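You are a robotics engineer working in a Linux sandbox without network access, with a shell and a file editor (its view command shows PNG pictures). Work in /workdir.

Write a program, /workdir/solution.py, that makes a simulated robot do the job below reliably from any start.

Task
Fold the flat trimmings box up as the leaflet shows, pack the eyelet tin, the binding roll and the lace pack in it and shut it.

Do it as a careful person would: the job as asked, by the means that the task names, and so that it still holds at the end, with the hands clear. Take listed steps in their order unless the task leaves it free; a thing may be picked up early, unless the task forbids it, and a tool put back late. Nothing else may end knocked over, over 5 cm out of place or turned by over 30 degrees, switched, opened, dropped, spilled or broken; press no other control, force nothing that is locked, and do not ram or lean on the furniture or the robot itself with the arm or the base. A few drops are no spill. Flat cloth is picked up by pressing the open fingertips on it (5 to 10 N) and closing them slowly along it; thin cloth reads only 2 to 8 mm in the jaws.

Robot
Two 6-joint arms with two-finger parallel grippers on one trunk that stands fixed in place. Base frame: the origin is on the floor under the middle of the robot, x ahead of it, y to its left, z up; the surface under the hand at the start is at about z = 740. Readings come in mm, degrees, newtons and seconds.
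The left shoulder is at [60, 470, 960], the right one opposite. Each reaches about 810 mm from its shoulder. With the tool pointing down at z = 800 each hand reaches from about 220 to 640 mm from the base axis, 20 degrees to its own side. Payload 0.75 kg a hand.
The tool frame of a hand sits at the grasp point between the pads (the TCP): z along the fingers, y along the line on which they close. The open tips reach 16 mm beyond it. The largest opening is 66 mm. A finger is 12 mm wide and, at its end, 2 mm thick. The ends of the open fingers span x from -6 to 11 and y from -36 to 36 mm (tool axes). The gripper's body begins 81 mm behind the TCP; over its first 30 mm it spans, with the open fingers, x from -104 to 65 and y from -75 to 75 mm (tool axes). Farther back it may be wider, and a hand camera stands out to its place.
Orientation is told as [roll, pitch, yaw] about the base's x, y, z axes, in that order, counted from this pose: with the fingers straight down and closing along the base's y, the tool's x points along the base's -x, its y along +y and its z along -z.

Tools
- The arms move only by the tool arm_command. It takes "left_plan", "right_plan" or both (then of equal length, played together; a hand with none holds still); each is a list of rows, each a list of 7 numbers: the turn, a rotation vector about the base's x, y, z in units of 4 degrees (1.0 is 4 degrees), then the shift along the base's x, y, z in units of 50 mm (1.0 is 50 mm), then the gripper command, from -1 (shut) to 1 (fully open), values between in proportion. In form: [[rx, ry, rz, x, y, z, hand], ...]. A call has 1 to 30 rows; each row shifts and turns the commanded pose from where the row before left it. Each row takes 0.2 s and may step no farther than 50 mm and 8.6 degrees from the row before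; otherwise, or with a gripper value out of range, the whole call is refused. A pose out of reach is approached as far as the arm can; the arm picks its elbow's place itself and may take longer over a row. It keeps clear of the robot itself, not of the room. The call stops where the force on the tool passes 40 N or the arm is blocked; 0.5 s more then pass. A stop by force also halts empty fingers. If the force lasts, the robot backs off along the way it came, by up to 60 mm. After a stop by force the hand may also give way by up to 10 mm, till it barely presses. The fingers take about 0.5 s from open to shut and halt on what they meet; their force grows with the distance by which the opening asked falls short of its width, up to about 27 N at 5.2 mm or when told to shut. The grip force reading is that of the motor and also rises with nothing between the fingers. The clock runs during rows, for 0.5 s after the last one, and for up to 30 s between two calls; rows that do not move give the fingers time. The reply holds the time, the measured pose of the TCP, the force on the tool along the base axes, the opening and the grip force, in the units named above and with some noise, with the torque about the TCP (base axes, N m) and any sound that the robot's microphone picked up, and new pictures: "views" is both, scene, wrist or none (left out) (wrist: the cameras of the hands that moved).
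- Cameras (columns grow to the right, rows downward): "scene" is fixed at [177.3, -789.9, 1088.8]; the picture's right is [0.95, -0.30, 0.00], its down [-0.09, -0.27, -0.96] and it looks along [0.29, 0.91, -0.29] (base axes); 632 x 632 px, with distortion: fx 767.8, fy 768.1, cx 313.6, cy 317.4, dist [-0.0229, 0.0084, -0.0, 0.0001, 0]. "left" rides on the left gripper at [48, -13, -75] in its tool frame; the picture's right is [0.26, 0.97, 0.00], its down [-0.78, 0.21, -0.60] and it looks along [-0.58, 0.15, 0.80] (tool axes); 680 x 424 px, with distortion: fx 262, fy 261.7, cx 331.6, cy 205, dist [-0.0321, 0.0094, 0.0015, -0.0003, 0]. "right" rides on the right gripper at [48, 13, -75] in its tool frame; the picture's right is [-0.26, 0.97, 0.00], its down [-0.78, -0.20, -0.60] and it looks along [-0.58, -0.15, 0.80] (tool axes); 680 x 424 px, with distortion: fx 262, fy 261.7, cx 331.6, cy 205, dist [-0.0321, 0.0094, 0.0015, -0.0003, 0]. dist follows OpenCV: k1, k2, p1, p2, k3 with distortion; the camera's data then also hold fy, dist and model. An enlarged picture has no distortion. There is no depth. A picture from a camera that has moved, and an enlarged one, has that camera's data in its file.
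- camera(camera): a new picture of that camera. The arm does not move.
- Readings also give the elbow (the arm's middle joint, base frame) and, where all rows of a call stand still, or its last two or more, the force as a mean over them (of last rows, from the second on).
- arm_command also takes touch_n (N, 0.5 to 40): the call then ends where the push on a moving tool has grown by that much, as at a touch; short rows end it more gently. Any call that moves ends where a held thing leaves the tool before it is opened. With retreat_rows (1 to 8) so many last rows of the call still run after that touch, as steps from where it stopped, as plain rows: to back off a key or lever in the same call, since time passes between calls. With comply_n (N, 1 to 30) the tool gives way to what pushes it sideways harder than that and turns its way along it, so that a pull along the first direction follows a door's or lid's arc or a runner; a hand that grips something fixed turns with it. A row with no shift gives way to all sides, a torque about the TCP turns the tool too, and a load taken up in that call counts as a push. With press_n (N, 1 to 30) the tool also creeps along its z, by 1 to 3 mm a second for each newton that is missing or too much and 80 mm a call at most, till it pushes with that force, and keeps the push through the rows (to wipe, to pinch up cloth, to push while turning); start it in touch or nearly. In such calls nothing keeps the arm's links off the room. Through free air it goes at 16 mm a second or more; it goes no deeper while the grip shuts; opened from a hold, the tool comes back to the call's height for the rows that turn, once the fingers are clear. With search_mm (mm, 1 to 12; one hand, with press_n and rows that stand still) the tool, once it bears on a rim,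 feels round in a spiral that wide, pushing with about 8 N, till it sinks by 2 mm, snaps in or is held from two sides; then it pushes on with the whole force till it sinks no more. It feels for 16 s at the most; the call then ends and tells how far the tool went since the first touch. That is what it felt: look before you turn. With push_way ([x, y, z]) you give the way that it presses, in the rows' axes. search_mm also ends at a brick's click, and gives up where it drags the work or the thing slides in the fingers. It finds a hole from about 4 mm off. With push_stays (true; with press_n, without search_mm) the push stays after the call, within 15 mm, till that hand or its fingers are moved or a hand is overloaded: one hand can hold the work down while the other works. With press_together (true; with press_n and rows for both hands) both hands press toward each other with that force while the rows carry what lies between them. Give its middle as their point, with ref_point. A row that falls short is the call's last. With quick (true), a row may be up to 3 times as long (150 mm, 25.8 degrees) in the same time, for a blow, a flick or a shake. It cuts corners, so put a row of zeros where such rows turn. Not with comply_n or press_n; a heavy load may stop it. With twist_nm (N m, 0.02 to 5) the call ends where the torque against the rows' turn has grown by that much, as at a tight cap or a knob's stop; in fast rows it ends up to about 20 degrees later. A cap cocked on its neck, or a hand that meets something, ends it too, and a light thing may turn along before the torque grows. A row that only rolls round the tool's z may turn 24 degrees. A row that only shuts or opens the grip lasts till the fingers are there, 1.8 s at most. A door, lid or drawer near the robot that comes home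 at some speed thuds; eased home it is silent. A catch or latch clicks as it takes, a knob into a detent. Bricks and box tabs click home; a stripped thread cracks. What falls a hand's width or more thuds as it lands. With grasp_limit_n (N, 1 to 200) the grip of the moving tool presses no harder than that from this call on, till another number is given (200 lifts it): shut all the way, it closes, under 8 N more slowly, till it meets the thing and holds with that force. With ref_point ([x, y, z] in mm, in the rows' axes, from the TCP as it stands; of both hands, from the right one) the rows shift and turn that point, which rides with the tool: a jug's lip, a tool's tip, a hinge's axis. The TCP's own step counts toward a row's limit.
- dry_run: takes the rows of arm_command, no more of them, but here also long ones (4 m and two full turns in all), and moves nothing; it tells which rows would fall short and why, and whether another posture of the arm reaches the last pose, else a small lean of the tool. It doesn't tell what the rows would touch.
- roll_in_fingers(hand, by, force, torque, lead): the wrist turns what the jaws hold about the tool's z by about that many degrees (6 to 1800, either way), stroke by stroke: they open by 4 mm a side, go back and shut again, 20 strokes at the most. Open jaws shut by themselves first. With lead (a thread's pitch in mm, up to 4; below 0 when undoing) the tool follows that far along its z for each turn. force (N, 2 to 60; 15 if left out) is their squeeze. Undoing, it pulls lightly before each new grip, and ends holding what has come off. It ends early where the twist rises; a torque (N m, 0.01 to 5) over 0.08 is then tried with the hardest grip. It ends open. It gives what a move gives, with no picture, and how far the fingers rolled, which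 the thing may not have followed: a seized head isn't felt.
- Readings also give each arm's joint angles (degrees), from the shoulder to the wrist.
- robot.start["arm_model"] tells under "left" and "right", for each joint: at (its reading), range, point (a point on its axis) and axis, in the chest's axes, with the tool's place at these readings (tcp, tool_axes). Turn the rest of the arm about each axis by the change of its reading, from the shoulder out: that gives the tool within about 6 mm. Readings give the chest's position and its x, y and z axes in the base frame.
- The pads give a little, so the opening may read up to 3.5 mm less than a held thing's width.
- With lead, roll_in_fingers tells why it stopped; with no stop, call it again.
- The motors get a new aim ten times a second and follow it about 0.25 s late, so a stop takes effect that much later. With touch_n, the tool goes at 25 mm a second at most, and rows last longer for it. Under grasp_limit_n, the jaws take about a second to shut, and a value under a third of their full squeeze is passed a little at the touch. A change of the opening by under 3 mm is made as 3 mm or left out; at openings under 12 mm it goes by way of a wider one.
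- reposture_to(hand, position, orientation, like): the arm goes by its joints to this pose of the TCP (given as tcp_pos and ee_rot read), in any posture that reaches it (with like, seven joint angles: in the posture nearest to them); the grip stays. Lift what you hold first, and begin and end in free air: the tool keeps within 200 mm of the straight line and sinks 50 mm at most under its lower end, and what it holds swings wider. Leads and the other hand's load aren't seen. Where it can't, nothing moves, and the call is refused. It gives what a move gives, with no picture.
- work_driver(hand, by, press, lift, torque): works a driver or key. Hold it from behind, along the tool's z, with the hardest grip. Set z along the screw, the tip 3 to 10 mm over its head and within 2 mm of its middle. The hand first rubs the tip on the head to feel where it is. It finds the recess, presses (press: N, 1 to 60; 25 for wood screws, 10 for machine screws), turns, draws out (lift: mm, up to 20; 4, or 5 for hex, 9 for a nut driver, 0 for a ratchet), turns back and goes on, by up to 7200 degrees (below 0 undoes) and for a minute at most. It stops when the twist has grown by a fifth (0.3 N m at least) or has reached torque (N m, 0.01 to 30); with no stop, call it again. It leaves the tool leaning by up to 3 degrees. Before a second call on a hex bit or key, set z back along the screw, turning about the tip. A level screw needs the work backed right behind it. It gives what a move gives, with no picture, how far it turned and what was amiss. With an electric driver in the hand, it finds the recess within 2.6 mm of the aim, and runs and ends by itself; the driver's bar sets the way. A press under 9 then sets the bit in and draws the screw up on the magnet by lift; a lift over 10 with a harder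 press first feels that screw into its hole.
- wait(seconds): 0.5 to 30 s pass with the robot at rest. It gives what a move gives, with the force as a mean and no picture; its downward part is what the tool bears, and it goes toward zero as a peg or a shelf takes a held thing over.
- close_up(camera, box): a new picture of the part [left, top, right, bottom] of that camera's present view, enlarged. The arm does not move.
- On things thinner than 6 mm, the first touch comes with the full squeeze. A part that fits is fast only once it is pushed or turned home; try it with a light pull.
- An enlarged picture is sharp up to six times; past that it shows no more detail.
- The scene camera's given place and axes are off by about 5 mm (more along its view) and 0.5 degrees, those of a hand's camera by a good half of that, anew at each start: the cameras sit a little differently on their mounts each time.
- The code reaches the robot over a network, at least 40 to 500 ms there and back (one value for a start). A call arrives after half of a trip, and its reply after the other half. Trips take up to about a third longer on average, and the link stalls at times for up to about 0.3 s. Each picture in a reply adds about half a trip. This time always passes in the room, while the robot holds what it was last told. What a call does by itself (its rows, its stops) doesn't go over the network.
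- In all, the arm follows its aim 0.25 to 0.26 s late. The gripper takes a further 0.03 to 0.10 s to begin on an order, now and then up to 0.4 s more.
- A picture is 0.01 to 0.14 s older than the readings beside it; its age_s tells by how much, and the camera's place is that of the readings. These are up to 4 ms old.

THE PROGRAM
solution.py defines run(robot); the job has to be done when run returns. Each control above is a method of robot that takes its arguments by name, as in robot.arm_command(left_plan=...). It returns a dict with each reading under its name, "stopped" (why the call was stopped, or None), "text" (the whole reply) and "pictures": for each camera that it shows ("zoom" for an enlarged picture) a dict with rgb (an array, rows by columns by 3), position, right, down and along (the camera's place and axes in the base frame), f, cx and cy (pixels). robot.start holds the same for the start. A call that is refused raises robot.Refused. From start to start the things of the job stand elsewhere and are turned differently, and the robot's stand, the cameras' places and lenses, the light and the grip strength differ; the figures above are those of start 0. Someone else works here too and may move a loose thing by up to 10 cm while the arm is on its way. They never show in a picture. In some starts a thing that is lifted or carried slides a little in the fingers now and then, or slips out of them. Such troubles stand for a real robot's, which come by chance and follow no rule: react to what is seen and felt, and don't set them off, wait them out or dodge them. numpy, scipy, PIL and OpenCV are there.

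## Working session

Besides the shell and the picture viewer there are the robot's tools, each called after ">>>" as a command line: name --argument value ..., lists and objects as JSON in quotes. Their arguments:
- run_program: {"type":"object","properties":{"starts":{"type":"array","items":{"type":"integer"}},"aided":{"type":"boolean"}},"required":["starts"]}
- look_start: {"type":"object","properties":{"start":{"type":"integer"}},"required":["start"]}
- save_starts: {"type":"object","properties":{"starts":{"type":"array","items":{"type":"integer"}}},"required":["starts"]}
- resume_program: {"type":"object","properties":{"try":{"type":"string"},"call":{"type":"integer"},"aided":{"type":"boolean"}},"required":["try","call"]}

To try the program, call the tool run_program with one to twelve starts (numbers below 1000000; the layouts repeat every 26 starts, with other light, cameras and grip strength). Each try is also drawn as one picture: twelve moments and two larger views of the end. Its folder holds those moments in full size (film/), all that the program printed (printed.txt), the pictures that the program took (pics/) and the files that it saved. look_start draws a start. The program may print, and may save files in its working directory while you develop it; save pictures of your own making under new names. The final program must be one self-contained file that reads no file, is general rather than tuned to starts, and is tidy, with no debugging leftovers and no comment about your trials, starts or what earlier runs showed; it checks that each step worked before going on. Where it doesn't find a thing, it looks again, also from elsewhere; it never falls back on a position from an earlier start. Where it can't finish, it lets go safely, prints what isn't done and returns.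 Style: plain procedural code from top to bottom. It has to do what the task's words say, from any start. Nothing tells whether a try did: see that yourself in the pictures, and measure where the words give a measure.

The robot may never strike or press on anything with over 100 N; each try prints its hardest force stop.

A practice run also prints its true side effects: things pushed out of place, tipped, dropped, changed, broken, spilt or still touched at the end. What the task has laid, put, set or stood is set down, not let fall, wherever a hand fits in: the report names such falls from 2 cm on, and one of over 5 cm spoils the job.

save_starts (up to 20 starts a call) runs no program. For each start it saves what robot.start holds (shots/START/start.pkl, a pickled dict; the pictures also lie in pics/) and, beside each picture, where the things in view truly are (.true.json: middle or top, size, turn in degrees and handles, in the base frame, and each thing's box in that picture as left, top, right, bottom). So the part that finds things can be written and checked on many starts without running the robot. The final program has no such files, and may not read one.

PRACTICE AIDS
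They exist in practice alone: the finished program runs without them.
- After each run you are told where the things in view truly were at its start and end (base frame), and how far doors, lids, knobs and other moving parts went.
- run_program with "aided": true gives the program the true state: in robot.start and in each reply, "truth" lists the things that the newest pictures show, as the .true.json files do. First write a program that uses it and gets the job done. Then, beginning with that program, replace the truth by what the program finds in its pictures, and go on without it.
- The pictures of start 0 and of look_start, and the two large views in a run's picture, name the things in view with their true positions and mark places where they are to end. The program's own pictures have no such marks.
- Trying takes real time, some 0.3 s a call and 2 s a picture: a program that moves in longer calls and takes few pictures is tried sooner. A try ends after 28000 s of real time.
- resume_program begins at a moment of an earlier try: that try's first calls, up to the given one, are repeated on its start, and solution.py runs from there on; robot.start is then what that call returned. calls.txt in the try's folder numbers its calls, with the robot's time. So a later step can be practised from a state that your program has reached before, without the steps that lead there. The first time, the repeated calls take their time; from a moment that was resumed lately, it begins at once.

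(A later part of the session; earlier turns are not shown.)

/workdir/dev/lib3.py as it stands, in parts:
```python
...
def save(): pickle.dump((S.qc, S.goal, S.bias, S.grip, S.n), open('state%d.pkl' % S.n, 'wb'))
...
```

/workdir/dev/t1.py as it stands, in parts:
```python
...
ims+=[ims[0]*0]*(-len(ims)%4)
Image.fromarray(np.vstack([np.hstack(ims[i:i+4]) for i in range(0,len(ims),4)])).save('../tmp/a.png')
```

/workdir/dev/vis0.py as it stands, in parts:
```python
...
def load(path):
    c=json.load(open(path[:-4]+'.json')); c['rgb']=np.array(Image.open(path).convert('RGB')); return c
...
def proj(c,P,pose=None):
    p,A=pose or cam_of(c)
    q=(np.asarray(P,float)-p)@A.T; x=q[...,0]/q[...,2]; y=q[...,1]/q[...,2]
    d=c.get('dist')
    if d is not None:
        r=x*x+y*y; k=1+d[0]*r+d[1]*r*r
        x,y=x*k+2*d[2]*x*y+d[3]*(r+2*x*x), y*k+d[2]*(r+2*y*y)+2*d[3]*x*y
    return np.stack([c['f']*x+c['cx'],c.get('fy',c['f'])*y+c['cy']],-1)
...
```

```bash
cd /workdir; ls runs/026_start15 runs/026_start15/pics runs/024_start15 | head -80; cat runs/026_start15/log.txt; ls start0/pics pics tmp
```

```text
runs/024_start15:
calls.txt
film
film.png
log.txt
pics
printed.txt
solution.py
state100.pkl
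state101.pkl
state102.pkl
state103.pkl
state104.pkl
state83.pkl
state84.pkl
state85.pkl
state86.pkl
state87.pkl
state88.pkl
state89.pkl
state90.pkl
state91.pkl
state92.pkl
state93.pkl
state94.pkl
state95.pkl
state96.pkl
state97.pkl
state98.pkl
state99.pkl

runs/026_start15:
calls.txt
film
film.png
log.txt
pics
printed.txt
solution.py
state10.pkl
state11.pkl
state12.pkl
state13.pkl
state14.pkl
state15.pkl
state16.pkl
state17.pkl
state18.pkl
state19.pkl
state20.pkl
state3.pkl
state4.pkl
state5.pkl
state6.pkl
state7.pkl
state8.pkl
state9.pkl

runs/026_start15/pics:
000_left.json
000_left.png
000_right.json
000_right.png
000_scene.json
000_scene.png
012_scene.json
012_scene.png
016_scene.json
016_scene.png
020_scene.json
020_scene.png
021_scene.json
021_scene.png
022_scene.json
022_scene.png
023_scene.json
023_scene.png
024_scene.json
024_scene.png
025_scene.json
9 dragged r +y [  -1.5 -127.2   29.9] -y [  -1.5 -127.2   29.9] err [0.7 0.7 0.5] g 0.0 15.1 Fz -7.5  [464.   7. 742.  15.   0.]
12 held l +y [ 9.7 21.3  5. ] -y [ 9.7 21.3  5. ] err [ 0.4  0.  -1.3] g 0.0 16.0 Fz 23.9  [465.   6. 741.  15.   0.]
23.838522968944055 28.67604066595119
plant [49.5 -1.8]
in 37.44503323795058 -2.130588015077887
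15 in r +y [-135.5  -32.9    0.1] -y [-111.2  -33.6   19.1] err [ 2.1 -1.9 -1.1] g 30.9 1.8 Fz 10.4  [470.   8. 741.  17.   0.]
6 [32.7  9.1]
16 6 r +y [-130.5  -35.1    6.6] -y [-106.9  -36.1   25.2] err [ 4.7 -4.3  1.3] g 30.0 0.1 Fz -8.4  [470.   8. 741.  17.   0.]
15 [27.9 20.8]
17 15 r +y [-124.5  -41.8   11.4] -y [-101.   -43.1   30. ] err [  9.6 -11.1   0.3] g 30.0 0.1 Fz -9.0  [470.   8. 741.  17.   0.]
25 [30.  34.5]
18 25 r +y [-123.   -40.1   18.4] -y [-99.4 -41.2  37. ] err [ 8.9 -9.2  1.2] g 30.0 0.1 Fz -8.1  [470.   8. 741.  17.   0.]
35 [30.3 44.2]
19 35 r +y [-120.   -39.3   22.6] -y [-96.4 -40.4  41.1] err [ 8.7 -8.3 -0.3] g 30.0 0.0 Fz -6.8  [470.   8. 741.  17.   0.]
45 [31.7 51.1]
20 45 r +y [-118.2  -40.    26.1] -y [-94.5 -41.1  44.5] err [ 6.3 -8.8 -1.8] g 30.0 0.2 Fz -7.0  [470.   8. 741.  17.   0.]
pics:

start0/pics:
000_left.json
000_left.png
000_right.json
000_right.png
000_scene.json
000_scene.png

tmp:
a.png
b.png
sc.png
```

View /workdir/start0/pics/000_scene.png

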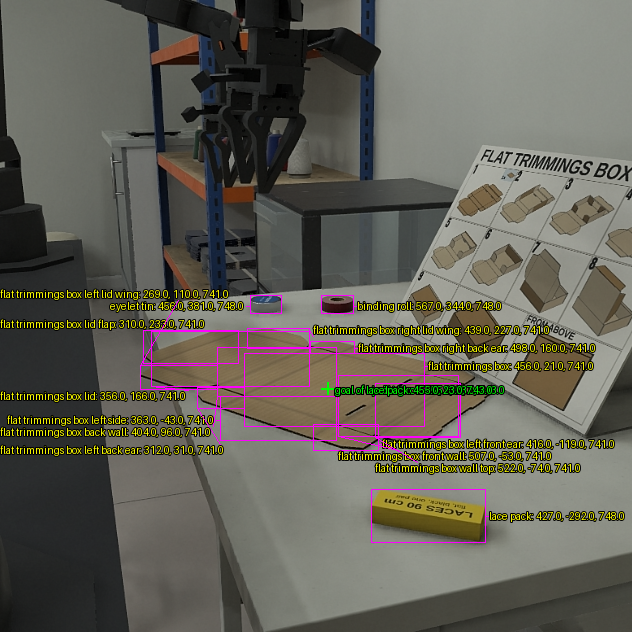

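```bash
cd /workdir; for r in 020 021 022 023; do echo == $r; cut -c1-210 runs/${r}_start15/log.txt 2>/dev/null | head -40; done; sed -n '/^def run/,$p' runs/023_start15/solution.py | head -60
```

```text
== 020
49 free r +y [-141.8  -47.4   42.9] -y [-89.  -48.2  79.9] err [1.1 0.2 1.4] g 64.5 0.1 Fz -6.3 ls=26.9 lbe=1.3 [461.  -7. 741.  -7.   0.]
52 press r +y [-137.7  -35.5    5.5] -y [-73.9 -37.6   2.1] err [ 4.1 -6.5 -1.3] g 63.9 0.0 Fz 21.5 ls=26.9 lbe=1.3 [461.  -7. 741.  -7.   0.]
53 (-4, 53) r +y [-130.6  -36.1    5. ] -y [-75.4 -37.9   2.3] err [ 1.5 -7.  -1.1] g 55.3 5.3 Fz 14.1 ls=27.2 lbe=1.2 [460.  -7. 741.  -7.   0.]
54 (-8, 50) r +y [-129.1  -35.7    8.9] -y [-75.4 -37.4   2.3] err [ 0.5 -6.5 -0.8] g 54.2 9.1 Fz 25.8 ls=33.3 lbe=1.2 [460.  -7. 741.  -7.   0.]
55 (-12, 46) r +y [-125.8  -35.2   11.5] -y [-78.2 -36.7   2.4] err [-1.5 -6.  -0.7] g 48.5 5.1 Fz 27.9 ls=38.6 lbe=1.2 [462.  -7. 741.  -7.   0.]
56 (-14, 40) r +y [-122.3  -32.3   12.5] -y [-79.3 -34.1   2.7] err [-3.4 -3.2 -0.1] g 44.1 7.6 Fz 28.4 ls=40.8 lbe=1.2 [465.  -7. 741.  -8.   0.]
57 (-14, 34) r +y [-120.4  -32.    11.6] -y [-82.2 -33.4   2.8] err [-6.8 -2.7  0.2] g 39.2 9.8 Fz 19.7 ls=41.1 lbe=1.2 [467.  -7. 741.  -8.   0.]
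58 (-14, 28) r +y [-118.3  -31.8   11. ] -y [-84.  -33.    3.1] err [-9.6 -2.4  0.7] g 35.2 19.8 Fz 21.4 ls=40.6 lbe=1.2 [469.  -6. 742.  -8.   0.]
59 (-14, 22) r +y [-116.9  -30.1   11. ] -y [-82.7 -31.4   3.1] err [-11.1  -0.7   1.5] g 35.2 19.7 Fz 25.1 ls=40.6 lbe=1.2 [471.  -5. 742.  -8.   0.]
60 waited r +y [-115.7  -29.4   10.9] -y [-81.6 -30.7   3. ] err [-10.   -0.    1.4] g 35.1 19.4 Fz 21.5 ls=40.7 lbe=1.2 [472.  -5. 742.  -8.   0.]
61 (-14, 28) r +y [-115.6  -29.4   10.9] -y [-81.5 -30.6   3. ] err [-7.   0.   0.6] g 35.1 19.9 Fz 21.6 ls=40.7 lbe=1.2 [472.  -5. 742.  -8.   0.]
62 (-14, 34) r +y [-115.8  -29.4   10.8] -y [-81.4 -30.7   3. ] err [-4.1 -0.  -0.1] g 35.3 4.2 Fz 18.1 ls=40.6 lbe=1.2 [473.  -5. 742.  -8.   0.]
63 (-14, 42) r +y [-120.4  -29.2   11.5] -y [-80.2 -30.5   2.5] err [-1.9  0.1 -1. ] g 41.2 0.2 Fz 16.2 ls=25.5 lbe=1.1 [473.  -5. 742.  -8.   0.]
64 (-14, 52) r +y [-128.6  -29.4   13.4] -y [-78.7 -30.6   2.3] err [-0.4 -0.  -1.3] g 51.1 0.1 Fz 15.0 ls=25.5 lbe=1.1 [475.  -5. 742.  -8.   0.]
65 (-14, 62) r +y [-138.1  -30.6   15.4] -y [-78.  -31.9   2.5] err [ 0.  -1.3 -1.5] g 61.5 0.1 Fz 13.3 ls=25.5 lbe=1.1 [476.  -6. 742.  -8.   0.]
66 waited r +y [-137.8  -32.    15.3] -y [-77.9 -33.3   2.4] err [ 0.2 -2.6 -1.6] g 61.3 0.2 Fz 15.4 ls=25.4 lbe=1.1 [475.  -7. 742.  -8.   0.]
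== 021
73 in r +y [-120.1   -7.     7.5] -y [-98.6  -7.3  28.7] err [0.2 1.8 2.5] g 30.2 0.6 Fz 4.0 ls=25.4 lbe=1.1 [482.  -8. 742.  -7.   0.]
74 half r +y [-123.    -6.5   10.5] -y [-112.3   -6.8   21.2] err [1.8 0.9 2. ] g 15.2 0.4 Fz 2.6 ls=25.5 lbe=1.1 [488.  -8. 742.  -6.   0.]
75 shut r +y [-117.3   -7.5   17.1] -y [-115.2   -7.5   19.3] err [3.2 1.1 4.4] g 3.0 20.6 Fz 5.4 ls=37.5 lbe=1.1 [488.  -9. 741.  -7.   0.]
76 60 r +y [-112.8   -6.4   23.7] -y [-109.2   -6.4   25.3] err [2.8 1.3 5.7] g 4.0 20.6 Fz 2.3 ls=53.0 lbe=1.0 [488. -10. 741.  -7.   0.]
77 back r +y [-118.5   -7.    15.8] -y [-115.8   -7.1   18.4] err [1.4 0.4 3.3] g 3.7 19.7 Fz 7.7 ls=34.6 lbe=1.0 [487. -10. 741.  -7.   0.]
78 open r +y [-128.    -5.7    4.9] -y [-107.1   -6.    25.8] err [1.  1.7 1.6] g 29.6 0.1 Fz 3.3 ls=27.1 lbe=1.0 [487. -10. 741.  -7.   0.]
80 90 r +y [-102.1   -2.8   31. ] -y [-96.9  -3.   30.5] err [0.1 6.3 9.3] g 5.2 19.6 Fz 16.7 ls=77.5 lbe=1.0 [495. -10. 741.  -6.   0.]
81 back r +y [-113.2   -5.9   22.3] -y [-111.1   -5.9   23.8] err [0.8 4.1 6.7] g 2.6 19.5 Fz 10.6 ls=49.3 lbe=1.0 [495. -11. 741.  -7.   0.]
82 open r +y [-124.4  -10.7    4.9] -y [-100.1  -10.6   21.9] err [ 0.7 -0.6 -2.9] g 29.6 0.1 Fz 1.0 ls=38.2 lbe=1.0 [495. -11. 741.  -7.   0.]
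REACH right hand out of reach, approached as far as the arm can row 8 (row 8: joint 2 at its end (1 is at the shoulder); short by 4.0 mm and 4.0 degrees)
84 110 r +y [-90.5  -8.8  24.6] -y [-88.3  -8.8  24.3] err [-1.8  2.1  4.2] g 2.2 20.1 Fz 10.5 ls=94.6 lbe=1.0 [498. -12. 741.  -8.   0.]
86 waited r +y [-89.2  -7.9  24.5] -y [-87.1  -7.9  24.2] err [-1.4  1.9  4.1] g 2.2 20.6 Fz 11.6 ls=95.7 lbe=1.0 [497. -13. 741.  -8.   0.]
87 back r +y [-108.3   -9.2   20. ] -y [-106.8   -9.3   21.3] err [12.9 18.1  1.7] g 2.0 20.1 Fz -4.5 ls=48.5 lbe=1.0 [516.   6. 743.  -6.   1.]
88 open r +y [-117.4   -8.8   11.5] -y [-94.7  -8.8  31.1] err [14.5 17.5  2.4] g 30.0 0.0 Fz -4.9 ls=48.3 lbe=1.0 [516.   5. 742.  -6.   0.]
90 130 r +y [-81.1  -8.7  24.7] -y [-79.3  -8.8  23.7] err [-43.5 -54.3   7.4] g 2.1 19.8 Fz 12.8 ls=115.2 lbe=1.0 rfe=1.1 [465. -48. 741. -10.   0.]
91 back r +y [-104.8   -7.7   22.4] -y [-103.    -7.7   23.4] err [17.2 19.1  2.3] g 2.1 20.4 Fz -1.5 ls=60.9 lbe=1.0 fw=1.1 [542.  17. 741.  -7.   0.]
92 open r +y [-118.7   -9.1   14.4] -y [-92.1  -8.7  28.7] err [15.8 17.9  0.9] g 30.1 0.1 Fz -6.5 ls=60.7 lbe=1.0 fw=1.1 [542.  17. 742.  -7.   0.]
REACH right hand out of reach, approached as far as the arm can row 2 (row 2: joint 2 at its end (1 is at the shoulder); short by 9.0 mm and 1.0 degrees)
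== 022
== 023
[0, 0, 0] 1 0 2.5 [-1.6 -0.9 -3.3] [-0.3, 0.5, -0.1] [-0.   -0.33 -0.15 -0.12 -0.09 -0.04]
[0, 0, 0] 1 0 3.4 [-1.6 -1.2 -3.2] [-0.4, 0.5, -0.1] [-0.01 -0.33 -0.13 -0.04 -0.18 -0.09]
[0, 0, 0] 1 0 4.4 [-1.7 -1.3 -3.4] [-0.4, 0.6, -0.1] [ 0.02 -0.37 -0.11 -0.11 -0.24 -0.02]
[0, 0, 0] 1 0 5.4 [-1.7 -1.3 -3.6] [-0.4, 0.6, -0.1] [ 0.02 -0.39 -0.12 -0.11 -0.21 -0.02]
[0, 0, 0] 1 0 6.4 [-1.8 -1.4 -3.7] [-0.4, 0.6, -0.1] [ 0.03 -0.37 -0.17 -0.11 -0.17 -0.02]
[0, 0, 20] 1 0 7.3 [ -6.7  -4.7 -19.3] [-1.6, 1.9, 0.0] [-0.09 -1.74 -1.21 -0.07  0.47 -0.03]
[0, 0, -20] 1 0 8.4 [-2.6 -1.1 -1.6] [-0.3, 0.5, 0.0] [-0.07 -0.03 -0.3  -0.12 -0.25 -0.01]
[0, 0, 20] 1 0 9.3 [ -5.6  -4.  -17.2] [-1.5, 1.9, 0.0] [-0.03 -1.73 -0.77 -0.15  0.09  0.06]
[0, 0, -20] 1 0 10.3 [-1.3  0.  -2.1] [-0.3, 0.5, 0.0] [-0.06 -0.36  0.16 -0.12 -0.37 -0.  ]
[0, 0, 20] 1 0 11.2 [ -4.8  -2.8 -18.2] [-1.5, 1.9, 0.0] [-0.08 -2.06 -0.43 -0.15  0.07  0.01]
[0, 0, -20] 1 0 12.2 [-3.2 -1.6 -5.4] [-0.4, 0.6, 0.0] [-0.07 -0.33 -0.61 -0.11  0.23 -0.02]
[0, 0, 20] 4 3 14.3 [ -5.5  -3.8 -18.5] [-1.6, 1.9, 0.0] [-0.07 -1.92 -0.73 -0.07  0.17 -0.02]
[0, 0, -20] 4 3 16.5 [-1.7 -0.2 -2.2] [-0.3, 0.4, 0.0] [-0.11 -0.25 -0.04 -0.05 -0.2  -0.08]
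[0, 0, 20] 4 3 18.6 [ -5.5  -3.7 -18. ] [-1.5, 1.9, 0.0] [-0.05 -1.85 -0.74 -0.15  0.18  0.04]
[0, 0, -20] 4 3 20.8 [-1.3  0.  -2.6] [-0.3, 0.4, 0.0] [-0.09 -0.36  0.06 -0.05 -0.19 -0.07]
[-14, 14, 0] 1 0 21.7 [-0.7 -2.1 -4.5] [-0.5, 0.7, 0.2] [ 0.18 -0.58  0.01 -0.14 -0.28  0.45]
[14, -14, 0] 1 0 22.7 [-1.7 -2.5 -4.6] [-0.5, 0.7, -0.2] [ 0.13 -0.43 -0.27 -0.1  -0.16 -0.01]
[-14, 14, 0] 1 0 23.6 [-1.7 -2.5 -5.1] [-0.6, 0.8, 0.3] [ 0.13 -0.55 -0.17 -0.13 -0.27  0.5 ]
[14, -14, 0] 1 0 24.5 [-2.7 -2.7 -5.3] [-0.6, 0.8, -0.2] [ 0.07 -0.43 -0.42 -0.09 -0.15 -0.09]
[-14, 14, 0] 1 0 25.4 [-1.7 -2.5 -5.3] [-0.6, 0.8, 0.2] [ 0.13 -0.57 -0.18 -0.13 -0.24  0.4 ]
[14, -14, 0] 1 0 26.5 [-3.1 -2.8 -5.2] [-0.6, 0.9, -0.2] [ 0.07 -0.4  -0.45 -0.17 -0.22 -0.04]
[-0.7, 0.7, 0] 1 0 27.4 [-2.7 -3.4 -5.1] [-0.7, 0.9, -0.1] [ 0.13 -0.41 -0.41 -0.08 -0.32  0.07]
[-0.7, 0.7, 0] 1 0 28.3 [-2.2 -3.7 -5.1] [-0.7, 0.9, -0.1] [ 0.2  -0.44 -0.36 -0.08 -0.34  0.14]
[-0.7, 0.7, 0] 1 0 29.2 [-2.7 -2.7 -5.3] [-0.7, 0.9, 0.0] [ 0.06 -0.51 -0.28 -0.09 -0.34  0.11]
[-0.7, 0.7, 0] 1 0 30.2 [-2.2 -3.  -5.3] [-0.7, 0.9, 0.0] [ 0.13 -0.54 -0.24 -0.09 -0.36  0.18]
[-0.7, 0.7, 0] 1 0 31.1 [-1.7 -3.7 -5.3] [-0.7, 0.9, 0.0] [ 0.24 -0.52 -0.26 -0.09 -0.35  0.29]
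[-0.7, 0.7, 0] 1 0 32.0 [-1.5 -2.7 -5.4] [-0.5, 0.7, 0.0] [ 0.17 -0.5  -0.32 -0.11 -0.04  0.22]
[-1.5 -2.6 -5.5] [-0.5, 0.7, 0.1]
[-1.6 -2.6 -5.7] [-0.5, 0.8, 0.1]
[-1.7 -2.6 -5.9] [-0.5, 0.8, 0.1]
time_s: 37.2
left_tcp_pos: [432.6, 276.4, 995.2]
left_ee_rot: [0.5, 0.7, -0.2]
left_wrist_force: [0.1, 0.0, -0.2]
left_mean force: [0.08, 0.15, 0.22]
left_torque: [-0.03, 0.04, 0.0]
left_finger_gap: 66.0
left_gripper_force: 0.1
left_joint angles: [27.5, 13.2, 0.0, 85.2, -0.1, 82.6, 27.3]
left_elbow: [172.1, 411.9, 1239.0]
def run(robot):
    np.set_printoptions(precision=2)
    S.r=robot.reposture_to(hand='right',position=[400,-170,860],orientation=[0,0,0]); qc=ik('right',np.array([400,-170,860.]),R0)
    c=np.array([400,-170,860.])
    def st(d,n=1,rest=0):
        nonlocal c
        S.r=robot.arm_command(right_plan=[[0,0,0]+[x/50/n for x in d]+[1]]*n+[[0]*6+[1]]*rest); c=c+d
        log(d,n,rest,S.r['time_s'],np.array(S.r['right_tcp_pos'])-c,S.r['right_ee_rot'],ik('right',c,R0)-now_q('right'))
    for i in range(5): st([0,0,0])
    for i in range(3): st([0,0,20]); st([0,0,-20])
    for i in range(2): st([0,0,20],4,3); st([0,0,-20],4,3)
    for i in range(3): st([-14,14,0]); st([14,-14,0])
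    for i in range(6): st([-0.7,0.7,0])
    for i in range(3): S.r=robot.wait(seconds=1); log(np.array(S.r['right_tcp_pos'])-c,S.r['right_ee_rot'])
    log(S.r['text'])
```

```bash
cd /workdir; cat dev/vis0.py; cat dev/fit0.py; python3 -c "
import json
for t in json.load(open('shots/15/pics/000_scene.true.json')): print(t)
" | cut -c1-330
```

```text
import numpy as np, cv2, pickle, json
from PIL import Image
from scipy.spatial.transform import Rotation as Rot
np.set_printoptions(precision=1, suppress=True, linewidth=200)
def load(path):
    c=json.load(open(path[:-4]+'.json')); c['rgb']=np.array(Image.open(path).convert('RGB')); return c
def cam_of(c): return np.array(c['position'],float), np.array([c['right'],c['down'],c['along']],float)
def proj(c,P,pose=None):
    p,A=pose or cam_of(c)
    q=(np.asarray(P,float)-p)@A.T; x=q[...,0]/q[...,2]; y=q[...,1]/q[...,2]
    d=c.get('dist')
    if d is not None:
        r=x*x+y*y; k=1+d[0]*r+d[1]*r*r
        x,y=x*k+2*d[2]*x*y+d[3]*(r+2*x*x), y*k+d[2]*(r+2*y*y)+2*d[3]*x*y
    return np.stack([c['f']*x+c['cx'],c.get('fy',c['f'])*y+c['cy']],-1)
def boxf(c,yaw):
    a=np.radians(yaw); return np.array(c,float),np.array([[np.cos(a),-np.sin(a),0],[np.sin(a),np.cos(a),0],[0,0,1]])
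def rect(c,B,s=2,ext=(-160,160,-190,300),pose=None,z=743):
    u,v=np.meshgrid(np.arange(ext[0],ext[1],1/s),np.arange(ext[3],ext[2],-1/s))
    P=np.stack([u,v,0*u],-1)@B[1].T+[B[0][0],B[0][1],z]
    m=proj(c,P,pose).astype(np.float32)
    return cv2.remap(c['rgb'],m[...,0],m[...,1],cv2.INTER_CUBIC)
import numpy as np, cv2
from scipy.spatial.transform import Rotation as Rot
from scipy.optimize import least_squares
from scipy import ndimage as ndi
HALF=[(0,274.8),(70.2,274.8),(81.8,240.2),(87,240.2),(87,232.7),(122.2,219.4),(122.2,158.4),(115.9,143.5),(106.1,129.5),(95.3,119.1),(87,118),(87,112.3),(91.7,112.3),(91.7,66),(95,66),(95,114.8),(122.6,114.8),(132.6,95.6),(132.6,65.7),(134.7,65.7),(134.7,-65.7),(132.5,-65.7),(132.5,-103.2),(122.5,-122),(94.8,-122),(94.8,-66),(91.7,-66),(91.7,-112.1),(88.5,-112.1),(85.3,-160),(67.5,-160),(66,-163),(34.4,-163),(33,-160),(0,-160)]
SLOT=[(32,-60),(32,-65.8),(68.4,-65.8),(68.4,-60),(32,-60)]
def flat_samples(step=5):
    P=[];N=[];I=[]
    k=0
    for poly in (HALF,SLOT):
        for a,b in zip(poly[:-1],poly[1:]):
            a=np.array(a,float);b=np.array(b,float);L=np.linalg.norm(b-a);d=(b-a)/L;k+=1
            if L<4: continue
            n=np.array([-d[1],d[0]])
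            m=max(1,int(L/step))
            for t in (np.arange(m)+.5)/m:
                for s in (1,-1):
                    q=a+t*(b-a);P.append([q[0]*s,q[1],0]);N.append([n[0]*s,n[1],0]);I.append(k)
    return np.array(P),np.array(N),np.array(I)
FP,FN,FI=flat_samples()
def proj(c,P,p,A):
    q=(np.asarray(P,float)-p)@A.T; z=np.maximum(q[...,2],1e-3); x=q[...,0]/z; y=q[...,1]/z
    d=c.get('dist')
    if d is not None:
        r=np.minimum(x*x+y*y,4); k=1+d[0]*r+d[1]*r*r
        x,y=x*k+2*d[2]*x*y+d[3]*(r+2*x*x), y*k+d[2]*(r+2*y*y)+2*d[3]*x*y
    return np.stack([c['f']*x+c['cx'],c.get('fy',c['f'])*y+c['cy']],-1)
def feats(c):
    im=cv2.GaussianBlur(c['rgb'].astype(np.float32),(0,0),0.7)
    f=im[...,0]-im[...,2]
    g=im.max(2); ref=np.percentile(g,90)
    dark=cv2.morphologyEx((g<0.42*ref).astype(np.uint8),cv2.MORPH_OPEN,np.ones((11,11),np.uint8))
    return f,cv2.dilate(dark,np.ones((7,7),np.uint8))
def samp(f,xy): return ndi.map_coordinates(f,[xy[...,1],xy[...,0]],order=1,mode='nearest')
def fit_cam(c,B,p0,A0,sp=12,sr=4,ranges=(30,20,12,8,5,3,3),piv=None):
    f,dark=feats(c); H,W=f.shape
    P=FP@B[1].T+[B[0][0],B[0][1],742.9]; N=FN@B[1].T
    piv=p0 if piv is None else piv
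    def pose(x):
        R=Rot.from_rotvec(x[3:],degrees=True).as_matrix(); return piv+R@(p0-piv)+x[:3],A0@R.T
    x=np.zeros(6)
    for rg in ranges:
        p,A=pose(x); a=proj(c,P,p,A); t=proj(c,P+np.cross(N,[0,0,1]),p,A)-a; n=np.stack([-t[:,1],t[:,0]],1); n/=np.linalg.norm(n,axis=1)[:,None]+1e-9
        n*=np.sign(((proj(c,P+N,p,A)-a)*n).sum(1))[:,None]
        ok=(a[:,0]>3)&(a[:,0]<W-4)&(a[:,1]>3)&(a[:,1]<H-4)&(((P-p)@A[2])>20)
        if rg>8: ok&=~np.isin(FI,[13,14,15,25,26,27])
        s=np.arange(-rg-1,rg+1.01,0.5); xy=a[:,None]+s[None,:,None]*n[:,None]
        v=samp(f,xy); g=(v[:,:-4]-v[:,4:]); g[samp(dark.astype(np.float32),xy[:,2:-2])>0]=0
        g*=((xy[:,2:-2,0]>2)&(xy[:,2:-2,0]<W-3)&(xy[:,2:-2,1]>2)&(xy[:,2:-2,1]<H-3))
        s=s[2:-2]; j=(g*np.exp(-0.5*(s/rg)**2)).argmax(1); j=np.clip(j,1,len(s)-2); i=np.arange(len(j))
        g0,g1,g2=g[i,j-1],g[i,j],g[i,j+1]; off=s[j]+0.25*np.clip((g0-g2)/np.minimum(g0-2*g1+g2,-1e-6),-2,2)
        ok&=(g1>12)&(g0>0)&(g2>0)
        e=a+off[:,None]*n
        def res(x):
            r=((proj(c,P[ok],*pose(x))-e[ok])*n[ok]).sum(1); sc=max(rg/6,0.5)
            return np.r_[np.sign(r)*np.sqrt(np.log1p((r/sc)**2)),x[:3]/sp,x[3:]/sr]
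        sol=least_squares(res,x,max_nfev=15); x=sol.x
    r=((proj(c,P[ok],*pose(x))-e[ok])*n[ok]).sum(1)
    return dict(pose=pose(x),x=x,r=r,ok=ok,e=e,info=sol.jac.T@sol.jac,P=P)
time_s
things
```

```bash
cd /workdir; for r in 016 017 018 019; do echo == $r; cut -c1-190 runs/${r}_start15/log.txt 2>/dev/null | head -24; done; sed -n '/^def run/,$p' runs/017_start15/solution.py | head -40;  python3 -c "
import json
for t in json.load(open('shots/15/pics/000_scene.true.json'))['things']: print(t)
" | cut -c1-330
```

```text
== 016
STOP stopped in row 1 (right hand): the force on the tool passed its limit at 45 N (the readings are from after the stop); the commanded pose is now the measured one
17 open r tip [-110.4  -29.8   11.2] aim [-110.4  -29.8   11.2] F [0.7 4.5 2.9] {'left side': 4.2} [[475.0, -15.0, 741.0, -10.0, 0]]
    +y [-80.3 -29.9   2.6] -y [-140.5  -29.6   19.8] 62.6 0.1 T [  9.4 -24.7  -6. ]
18 up r tip [-111.8  -26.8   47.5] aim [-113.9  -30.    42.8] F [ 9.3 17.3 -4.4] {'left side': 4.2} [[475.0, -15.0, 742.0, -10.0, 0]]
    +y [-79.7 -26.5  44.7] -y [-143.9  -27.    50.4] 64.5 0.1 T [-17.4  18.2   2. ]
21 hold l tip [-18.8  60.4   4.7] aim [-20.   60.    2.9] F [-4.5  4.5 25.7] {'left side': 4.2} [[476.0, -17.0, 741.0, -10.0, 0]]
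    +y [-18.8  60.4   4.7] -y [-18.8  60.4   4.7] 0.0 15.6 T [11.  41.5 -6. ]
REACH right hand out of reach, approached as far as the arm can row 6 (row 6: joint 6 at its end (1 is at the shoulder); short by 4.0 mm and 5.0 degrees)
22 over r tip [-112.   -36.3   51.8] aim [-118.8  -45.    48.4] F [ 4.4 16.5 -5.2] {'left side': 4.2} [[476.0, -17.0, 741.0, -10.0, 0]]
    +y [-82.3 -35.2  64.3] -y [-141.7  -37.4   39.3] 64.5 0.0 T [-23.7   8.  -12. ]
== 017
25 over r tip [-118.   -43.4   54.6] aim [-118.8  -45.    48.4] F [ -1.5 -11.1   4. ] {'left side': 4.2} [[476.0, -17.0, 741.0, -10.0, 0]]
    +y [-144.7  -43.8   36.5] -y [-91.4 -43.   72.7] 64.5 0.2 T [16. 13.  9.]
28 down r tip [-118.   -45.6   21.7] aim [-118.8  -45.    22.4] F [ 1.3 12.3 -6.1] {'left side': 4.2} [[476.0, -17.0, 741.0, -10.0, 0]]
    +y [-144.6  -45.6    3.4] -y [-91.5 -45.6  40.1] 64.5 0.1 T [-17.1  -1.  -18. ]
29 in r tip [-108.6  -44.8   22. ] aim [-108.8  -45.    21.4] F [-3.5 -7.9  2.4] {'left side': 4.2} [[476.0, -17.0, 741.0, -10.0, 0]]
    +y [-135.1  -44.8    3.7] -y [-82.1 -44.8  40.4] 64.5 0.0 T [-18.1   4.9 -22. ]
30 in r tip [-100.1  -42.9   25.5] aim [-101.8  -45.    21.4] F [ -2.5 -10.    4.8] {'left side': 4.2} [[476.0, -17.0, 741.0, -10.0, 0]]
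    +y [-126.5  -42.8    7. ] -y [-73.7 -42.9  44. ] 64.5 0.0 T [-2.4 -9.6  5. ]
31 15 r tip [-100.5  -44.    28.3] aim [-101.4  -45.    28. ] F [ 2.9 12.8 -8.3] {'left side': 4.2} [[477.0, -17.0, 741.0, -10.0, 0]]
    +y [-127.   -44.     9.8] -y [-74.1 -43.9  46.8] 64.5 0.0 T [16.9  2.  19. ]
32 25 r tip [-99.5 -45.8  33.4] aim [-99.5 -45.   34.1] F [ 0.6  2.7 -8.6] {'left side': 4.2} [[477.0, -17.0, 741.0, -10.0, 0]]
    +y [-126.   -46.1   14.9] -y [-73.1 -45.5  51.8] 64.5 0.0 T [18.8 -2.8 16. ]
33 35 r tip [-96.8 -46.2  39.4] aim [-96.5 -45.   39.8] F [ 0.3  1.3 -7.5] {'left side': 4.2} [[477.0, -17.0, 741.0, -10.0, 0]]
    +y [-123.3  -46.3   21. ] -y [-70.4 -46.1  57.9] 64.5 0.1 T [15.9  1.8 18. ]
34 45 r tip [-92.4 -44.9  46.2] aim [-92.5 -45.   45. ] F [ 1.2  3.8 -7.5] {'left side': 4.2} [[477.0, -17.0, 741.0, -10.0, 0]]
    +y [-118.9  -44.9   27.7] -y [-66.  -44.8  64.7] 64.5 0.1 T [ 8.2 -0.6 14. ]
35 back r tip [-100.4  -43.9   30.5] aim [-101.4  -45.    28. ] F [-0.4  1.1  3.9] {'left side': 4.2} [[477.0, -17.0, 741.0, -9.0, 0]]
    +y [-126.8  -43.8   11.9] -y [-74.1 -43.9  49. ] 64.5 0.1 T [-21.4   0.3 -21. ]
37 50 r tip [-91.  -45.5  45.6] aim [-90.2 -45.   47.2] F [ 0.2  1.5 -7.1] {'left side': 4.2} [[477.0, -18.0, 741.0, -9.0, 0]]
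    +y [-117.3  -45.6   27.1] -y [-64.6 -45.4  64.2] 64.5 0.2 T [18.6 -1.8 20. ]
38 60 r tip [-84.3 -45.3  50.6] aim [-85.1 -45.   51.1] F [ 0.6  2.7 -6.4] {'left side': 4.3} [[477.0, -18.0, 741.0, -9.0, 0]]
    +y [-110.6  -45.4   32.1] -y [-57.9 -45.3  69.2] 64.5 0.0 T [-3.5 -8.7  1. ]
39 70 r tip [-78.  -44.1  54.7] aim [-79.4 -45.   54.1] F [ 0.3  1.4 -6.2] {'left side': 4.3} [[477.0, -18.0, 741.0, -9.0, 0]]
    +y [-104.4  -44.    36.2] -y [-51.6 -44.1  73.3] 64.5 0.0 T [ -9.2   0.4 -12. ]
== 018
29 plant r tip [-114.1  -44.5   18.1] aim [-113.8  -45.    18.9] F [-2.3 -8.9  8.1] {'left side': 4.2} [[476.0, -17.0, 741.0, -10.0, 0]]
    +y [-140.4  -44.5    0.1] -y [-87.8 -44.4  36.2] 63.8 0.0 T [ 9.1 11.8 17. ]
30 drag r tip [-114.3  -44.3   18.1] aim [-113.8  -45.    18.9] F [-1.9 -6.9  8.9] {'left side': 5.3} [[467.0, -12.0, 741.0, -9.0, 0]]
    +y [-140.6  -44.4    0.1] -y [-88.1 -44.2  36.2] 63.7 0.1 T [14.3 22.8 20. ]
30 drag l tip [-31.2  63.4   5. ] aim [-30.   60.    2.9] F [15.2 -3.6 14.2] {'left side': 5.3} [[467.0, -12.0, 741.0, -9.0, 0]]
    +y [-31.2  63.4   5. ] -y [-31.2  63.4   5. ] 0.0 15.8 T [ 12.5  15.4 -17. ]
31 drag r tip [-114.3  -44.3   18.1] aim [-113.8  -45.    18.9] F [-2.4 -6.3  8.6] {'left side': 5.8} [[467.0, -11.0, 742.0, -8.0, 0]]
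    +y [-140.6  -44.4    0.1] -y [-88.1 -44.2  36.2] 63.7 0.0 T [13.8 19.7 21. ]
31 drag l tip [-32.6  64.4   5.2] aim [-34.   60.    2.9] F [15.1 -3.4 14. ] {'left side': 5.8} [[467.0, -11.0, 742.0, -8.0, 0]]
    +y [-32.6  64.4   5.2] -y [-32.6  64.4   5.2] 0.0 15.7 T [ 4.7  7.9 -5. ]
33 15 r tip [-106.2  -46.1   24.9] aim [-101.4  -45.    28. ] F [ 1.  13.6 -9.7] {'back wall': 2.0, 'left side': 9.2, 'left back ear': 1.2, 'right back ear': 1.8} [[466.0, -11.0, 744.0, -8.0
    +y [-133.   -46.6    6.5] -y [-79.4 -45.6  43.2] 65.0 1.4 T [-24.2  -0.4 -16. ]
34 25 r tip [-105.6  -45.7   29.7] aim [-99.5 -45.   34.1] F [-1.3  1.6 -9.5] {'back wall': 3.6, 'left side': 11.1, 'left back ear': 2.6, 'right back ear': 3.3} [[467.0, -11.0, 746.0, -8.0, 
    +y [-132.4  -46.3   11.1] -y [-78.8 -45.1  48.2] 65.2 1.4 T [14.  1. 22.]
35 35 r tip [-105.   -44.5   33.6] aim [-96.5 -45.   39.8] F [ -3.2  -0.3 -10.1] {'back wall': 5.3, 'left side': 12.3, 'left back ear': 4.1, 'right back ear': 4.9} [[467.0, -11.0, 748.0, -8.
    +y [-132.   -45.4   15. ] -y [-78.1 -43.5  52.1] 65.5 1.1 T [ 8.9  8.3 25. ]
36 45 r tip [-104.3  -42.3   37.9] aim [-92.5 -45.   45. ] F [-3.7 -0.2 -9.7] {'back wall': 7.0, 'left side': 14.6, 'left back ear': 5.6, 'right back ear': 6.5} [[467.0, -10.0, 750.0, -8.0, 
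    +y [-131.3  -43.4   19.4] -y [-77.3 -41.3  56.4] 65.5 1.9 T [10.8  2.5 26. ]
37 back r tip [-105.3  -44.2   28.7] aim [-101.4  -45.    28. ] F [-0.3  1.   2.8] {'back wall': 3.3, 'left side': 11.1, 'left back ear': 2.3, 'right back ear': 3.0} [[467.0, -11.0, 745.0, -
    +y [-131.9  -44.5   10.2] -y [-78.7 -43.9  47.2] 64.8 0.4 T [-22.5  -5.2 -11. ]
39 50 r tip [-104.   -43.1   38.3] aim [-90.2 -45.   47.2] F [ -4.6  -1.1 -10.7] {'back wall': 6.6, 'left side': 14.8, 'left back ear': 5.3, 'right back ear': 6.1} [[467.0, -11.0, 749.0, -8.
    +y [-131.1  -44.2   19.9] -y [-76.8 -41.9  56.8] 65.7 2.9 T [ 9.5  4.4 29. ]
40 60 r tip [-103.   -41.8   41.5] aim [-85.1 -45.   51.1] F [ -6.9  -0.7 -10.1] {'back wall': 7.6, 'left side': 17.0, 'left back ear': 6.1, 'right back ear': 7.1} [[468.0, -11.0, 750.0, -8.
    +y [-130.3  -43.3   23.1] -y [-75.7 -40.4  60. ] 66.0 3.2 T [ 6.   7.9 29. ]
== 019
51 press r +y [-138.1  -30.2    5.5] -y [-73.9 -31.    2.3] err [ 3.9 -0.6 -1.3] g 64.3 0.0 Fz 19.9 ls=27.1 lbe=1.3 rbe=1.4 [469. -11. 741.  -7.   0.]
52 (-4, 53) r +y [-132.1  -30.5    5.2] -y [-78.8 -30.6   2.5] err [-1.  -0.6 -0.9] g 53.4 0.1 Fz 12.8 ls=27.1 lbe=1.3 rbe=1.4 [469. -11. 741.  -7.   0.]
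53 (-8, 50) r +y [-131.4  -29.5    8.2] -y [-81.1 -27.3   2.3] err [-3.5  1.6 -1.1] g 50.7 0.6 Fz 21.2 ls=27.1 lbe=1.3 rbe=1.4 [469. -11. 741.  -7.   0.]
54 (-12, 46) r +y [-131.6  -26.7   11.2] -y [-86.4 -24.    2.8] err [-8.5  4.6 -0.7] g 46.1 0.0 Fz 20.9 ls=27.1 lbe=1.3 rbe=1.4 [469. -11. 741.  -7.   0.]
55 (-14, 40) r +y [-131.1  -24.    12. ] -y [-91.7 -21.2   3.2] err [-14.    7.4  -0.1] g 40.5 1.1 Fz 22.0 ls=28.2 lbe=1.3 rbe=1.4 [469. -11. 741.  -7.   0.]
56 (-14, 34) r +y [-130.2  -24.2   12.5] -y [-93.3 -21.8   4. ] err [-17.3   7.    1.2] g 38.0 7.2 Fz 17.9 ls=29.2 lbe=1.3 rbe=1.4 [469. -11. 741.  -7.   0.]
57 (-14, 28) r +y [-129.4  -23.9   13.3] -y [-95.8 -22.1   5.3] err [-21.   7.   3.] g 34.6 13.8 Fz 21.2 ls=30.8 lbe=1.3 rbe=1.4 [469. -11. 741.  -7.   0.]
58 (-14, 22) r +y [-129.3  -23.8   13.3] -y [-95.9 -22.    5.4] err [-24.    7.1   3.8] g 34.4 20.4 Fz 22.4 ls=30.8 lbe=1.3 rbe=1.4 [469. -11. 741.  -7.   0.]
59 waited r +y [-128.5  -23.1   13.9] -y [-96.  -21.5   6.1] err [-23.6   7.7   4.4] g 33.4 19.7 Fz 23.7 ls=31.6 lbe=1.3 rbe=1.4 [470. -11. 741.  -7.   0.]
60 (-14, 28) r +y [-128.6  -23.    13.8] -y [-96.1 -21.6   6. ] err [-20.8   7.7   3.6] g 33.4 10.0 Fz 20.2 ls=31.4 lbe=1.3 rbe=1.4 [470. -11. 741.  -7.   0.]
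61 (-14, 34) r +y [-130.   -21.4   12.3] -y [-92.9 -19.8   3.9] err [-17.    9.4   1. ] g 38.1 8.2 Fz 14.8 ls=26.3 lbe=1.3 rbe=1.4 [470. -11. 741.  -7.   0.]
62 (-14, 42) r +y [-131.3  -21.1   11.8] -y [-90.3 -19.2   2.7] err [-12.4   9.9  -0.7] g 42.1 0.1 Fz 10.9 ls=24.0 lbe=1.3 rbe=1.4 [470. -11. 741.  -7.   0.]
63 (-14, 52) r +y [-140.1  -21.1   14.2] -y [-89.8 -20.3   2.8] err [-11.7   9.3  -0.7] g 51.6 0.0 Fz 9.6 ls=24.0 lbe=1.3 rbe=1.4 [470. -12. 741.  -7.   0.]
64 (-14, 62) r +y [-149.6  -22.4   15.8] -y [-90.  -21.6   2.5] err [-11.7   8.   -1.2] g 61.0 0.0 Fz 9.7 ls=24.0 lbe=1.3 rbe=1.4 [470. -12. 741.  -7.   0.]
65 waited r +y [-148.7  -25.2   15.6] -y [-89.5 -24.5   2.5] err [-11.    5.1  -1.3] g 60.6 0.1 Fz 11.1 ls=24.0 lbe=1.3 rbe=1.3 [470. -13. 741.  -7.   0.]
def run(robot):
    init(robot,'/workdir/runs/016_start15/state21.pkl')
    S.B=(np.array([475.5,-16.5]),rz(-10))
    def out(u,z,lean,gap=64):
        R=frame([-1,0],-lean,0); return W(u,-45,z)-R[:,1]*gap/2,R,G(gap)
    go(right=[(W(-150,-150,100),frame([1,0],0,0))]);go(right=[(None,frame([0,1],0,0))]);go(right=[(None,frame([-1,0],0,0))])
    go(right=[out(-145,30,35)]); sh('over')
    go(right=[out(-145,4,35)],step=6); settle('right'); sh('down')
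    go(right=[out(-135,3,35)],step=3); sh('in')
    go(right=[out(-128,3,35)],step=3,views='both'); sh('in')
    def arc(a,r=37): return -91.5-r*cos(a)-1.5*sin(a),1.5+r*sin(a)-1.5*cos(a)
    for top in (45,70,90):
        for a in range(15 if top==45 else top-20,top+1,10):
            go(right=[out(*arc(a),35)],step=4,views='scene'); sh(a)
        go(right=[out(*arc(a),35) for a in range(top,9,-10)],step=6,views='scene'); sh('back')
        go(right=[out(*arc(a),35) for a in range(15,top-5,10)],step=6)
    dump()
{'name': 'flat trimmings box', 'centre': [474.0, -16.0, 741.0], 'size': [183.0, 138.0, 3.0], 'yaw': -10.0, 'tilt': 0, 'foot_top_z': [740.0, 743.0], 'box': [222, 313, 337, 362]}
{'name': 'eyelet tin', 'centre': [379.0, 342.0, 748.0], 'size': [51.0, 51.0, 17.0], 'yaw': -113.0, 'tilt': 0, 'foot_top_z': [740.0, 757.0], 'box': [291, 456, 331, 493]}
{'name': 'flat trimmings box inside', 'top': [475.0, -15.0, 743.0], 'size': [156.0, 101.0], 'yaw': -10.0}
{'name': 'binding roll', 'centre': [629.0, 287.0, 748.0], 'size': [52.0, 49.0, 16.0], 'yaw': 77.0, 'tilt': 0, 'foot_top_z': [740.0, 756.0], 'box': [122, 417, 161, 451]}
{'name': 'lace pack', 'centre': [426.0, -299.0, 748.0], 'size': [90.0, 28.0, 17.0], 'yaw': 54.0, 'tilt': 0, 'foot_top_z': [740.0, 757.0], 'box': [303, 262, 337, 283]}
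{'name': 'flat trimmings box lid flap', 'centre': [517.0, 238.0, 741.0], 'handles': [[519.0, 247.0, 741.0]], 'moves': 'turns', 'axis': [0.99, -0.17, 0.0], 'pivot': [514.0, 221.0, 741.0], 'now': 0.0, 'shut_open': [90.0, 0.0], 'box': [179, 404, 282, 437]}
{'name': 'flat trimmings box left lid wing', 'centre': [402.0, 177.0, 741.0], 'handles': [[393.0, 189.0, 741.0]], 'moves': 'turns', 'axis': [0.17, 0.99, 0.0], 'pivot': [418.0, 172.0, 741.0], 'now': 0.0, 'shut_open': [90.0, 0.0], 'box': [288, 377, 323, 421]}
{'name': 'flat trimmings box left front ear', 'centre': [348.0, -89.0, 741.0], 'handles': [[353.0, -111.0, 741.0]], 'moves': 'turns', 'axis': [-0.99, 0.17, 0.0], 'pivot': [351.0, -62.0, 741.0], 'now': -0.0, 'shut_open': [90.0, 0.0], 'box': [338, 312, 361, 327]}
{'name': 'flat trimmings box lid', 'centre': [504.0, 158.0, 741.0], 'moves': 'turns', 'axis': [0.99, -0.17, 0.0], 'pivot': [493.0, 94.0, 741.0], 'now': 0.0, 'shut_open': [90.0, 0.0], 'box': [179, 360, 310, 423]}
{'name': 'flat trimmings box left side', 'centre': [363.0, 2.0, 741.0], 'moves': 'turns', 'axis': [0.17, 0.99, 0.0], 'pivot': [384.0, -1.0, 741.0], 'now': 0.0, 'shut_open': [90.0, 0.0], 'box': [319, 325, 358, 365]}
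{'name': 'flat trimmings box front wall', 'centre': [459.0, -106.0, 741.0], 'moves': 'turns', 'axis': [-0.99, 0.17, 0.0], 'pivot': [463.0, -84.0, 741.0], 'now': -0.0, 'shut_open': [90.0, 0.0], 'box': [250, 304, 342, 324]}
{'name': 'flat trimmings box wall top', 'centre': [455.0, -130.0, 741.0], 'moves': 'turns', 'axis': [-0.99, 0.17, 0.0], 'pivot': [456.0, -127.0, 741.0], 'now': -0.0, 'shut_open': [90.0, 0.0], 'box': [259, 302, 341, 313]}
{'name': 'flat trimmings box inner wall', 'centre': [451.0, -154.0, 741.0], 'handles': [[449.0, -167.0, 741.0]], 'moves': 'turns', 'axis': [-0.99, 0.17, 0.0], 'pivot': [455.0, -134.0, 741.0], 'now': 0.0, 'shut_open': [90.0, 0.0], 'box': [260, 295, 344, 313]}
{'name': 'flat trimmings box left back ear', 'centre': [378.0, 91.0, 741.0], 'handles': [[390.0, 108.0, 741.0]], 'moves': 'turns', 'axis': [0.99, -0.17, 0.0], 'pivot': [373.0, 67.0, 741.0], 'now': 0.0, 'shut_open': [90.0, 0.0], 'box': [313, 361, 341, 380]}
{'name': 'flat trimmings box back wall', 'centre': [489.0, 73.0, 741.0], 'moves': 'turns', 'axis': [0.99, -0.17, 0.0], 'pivot': [486.0, 52.0, 741.0], 'now': -0.0, 'shut_open': [90.0, 0.0], 'box': [212, 348, 318, 376]}
{'name': 'flat trimmings box right lid wing', 'centre': [606.0, 143.0, 741.0], 'handles': [[618.0, 151.0, 741.0]], 'moves': 'turns', 'axis': [-0.17, -0.99, 0.0], 'pivot': [589.0, 143.0, 741.0], 'now': 0.0, 'shut_open': [90.0, 0.0], 'box': [165, 361, 212, 401]}
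```

```bash
cd /workdir/dev; cat > top.py <<'E'
from vis0 import *
import sys
ims=[]
for n in range(16):
    s=0.36
    x,y=np.meshgrid(np.arange(900,100,-1/s),np.arange(520,-520,-1/s),indexing='ij')
    P=np.stack([x,y,0*x+740],-1)
    c=load(f'../shots/{n}/pics/000_scene.png')
    m=proj(c,P).astype(np.float32); im=cv2.remap(c['rgb'],m[...,0],m[...,1],cv2.INTER_LINEAR)
    im=np.clip(im*(170/np.percentile(c['rgb'],85)),0,255).astype(np.uint8)
    for X in (200,300,400,500,600,700): cv2.line(im,(0,int((900-X)*s)),(999,int((900-X)*s)),(0,90,255),1)
    cv2.line(im,(int(520*s),0),(int(520*s),999),(0,90,255),1)
    cv2.putText(im,str(n),(4,18),0,0.6,(255,255,0),2)
    ims.append(im)
Image.fromarray(np.vstack([np.hstack(ims[i:i+4]) for i in range(0,16,4)])).save('../tmp/a.png')
E
python3 top.py
```

```text
(no output)
```

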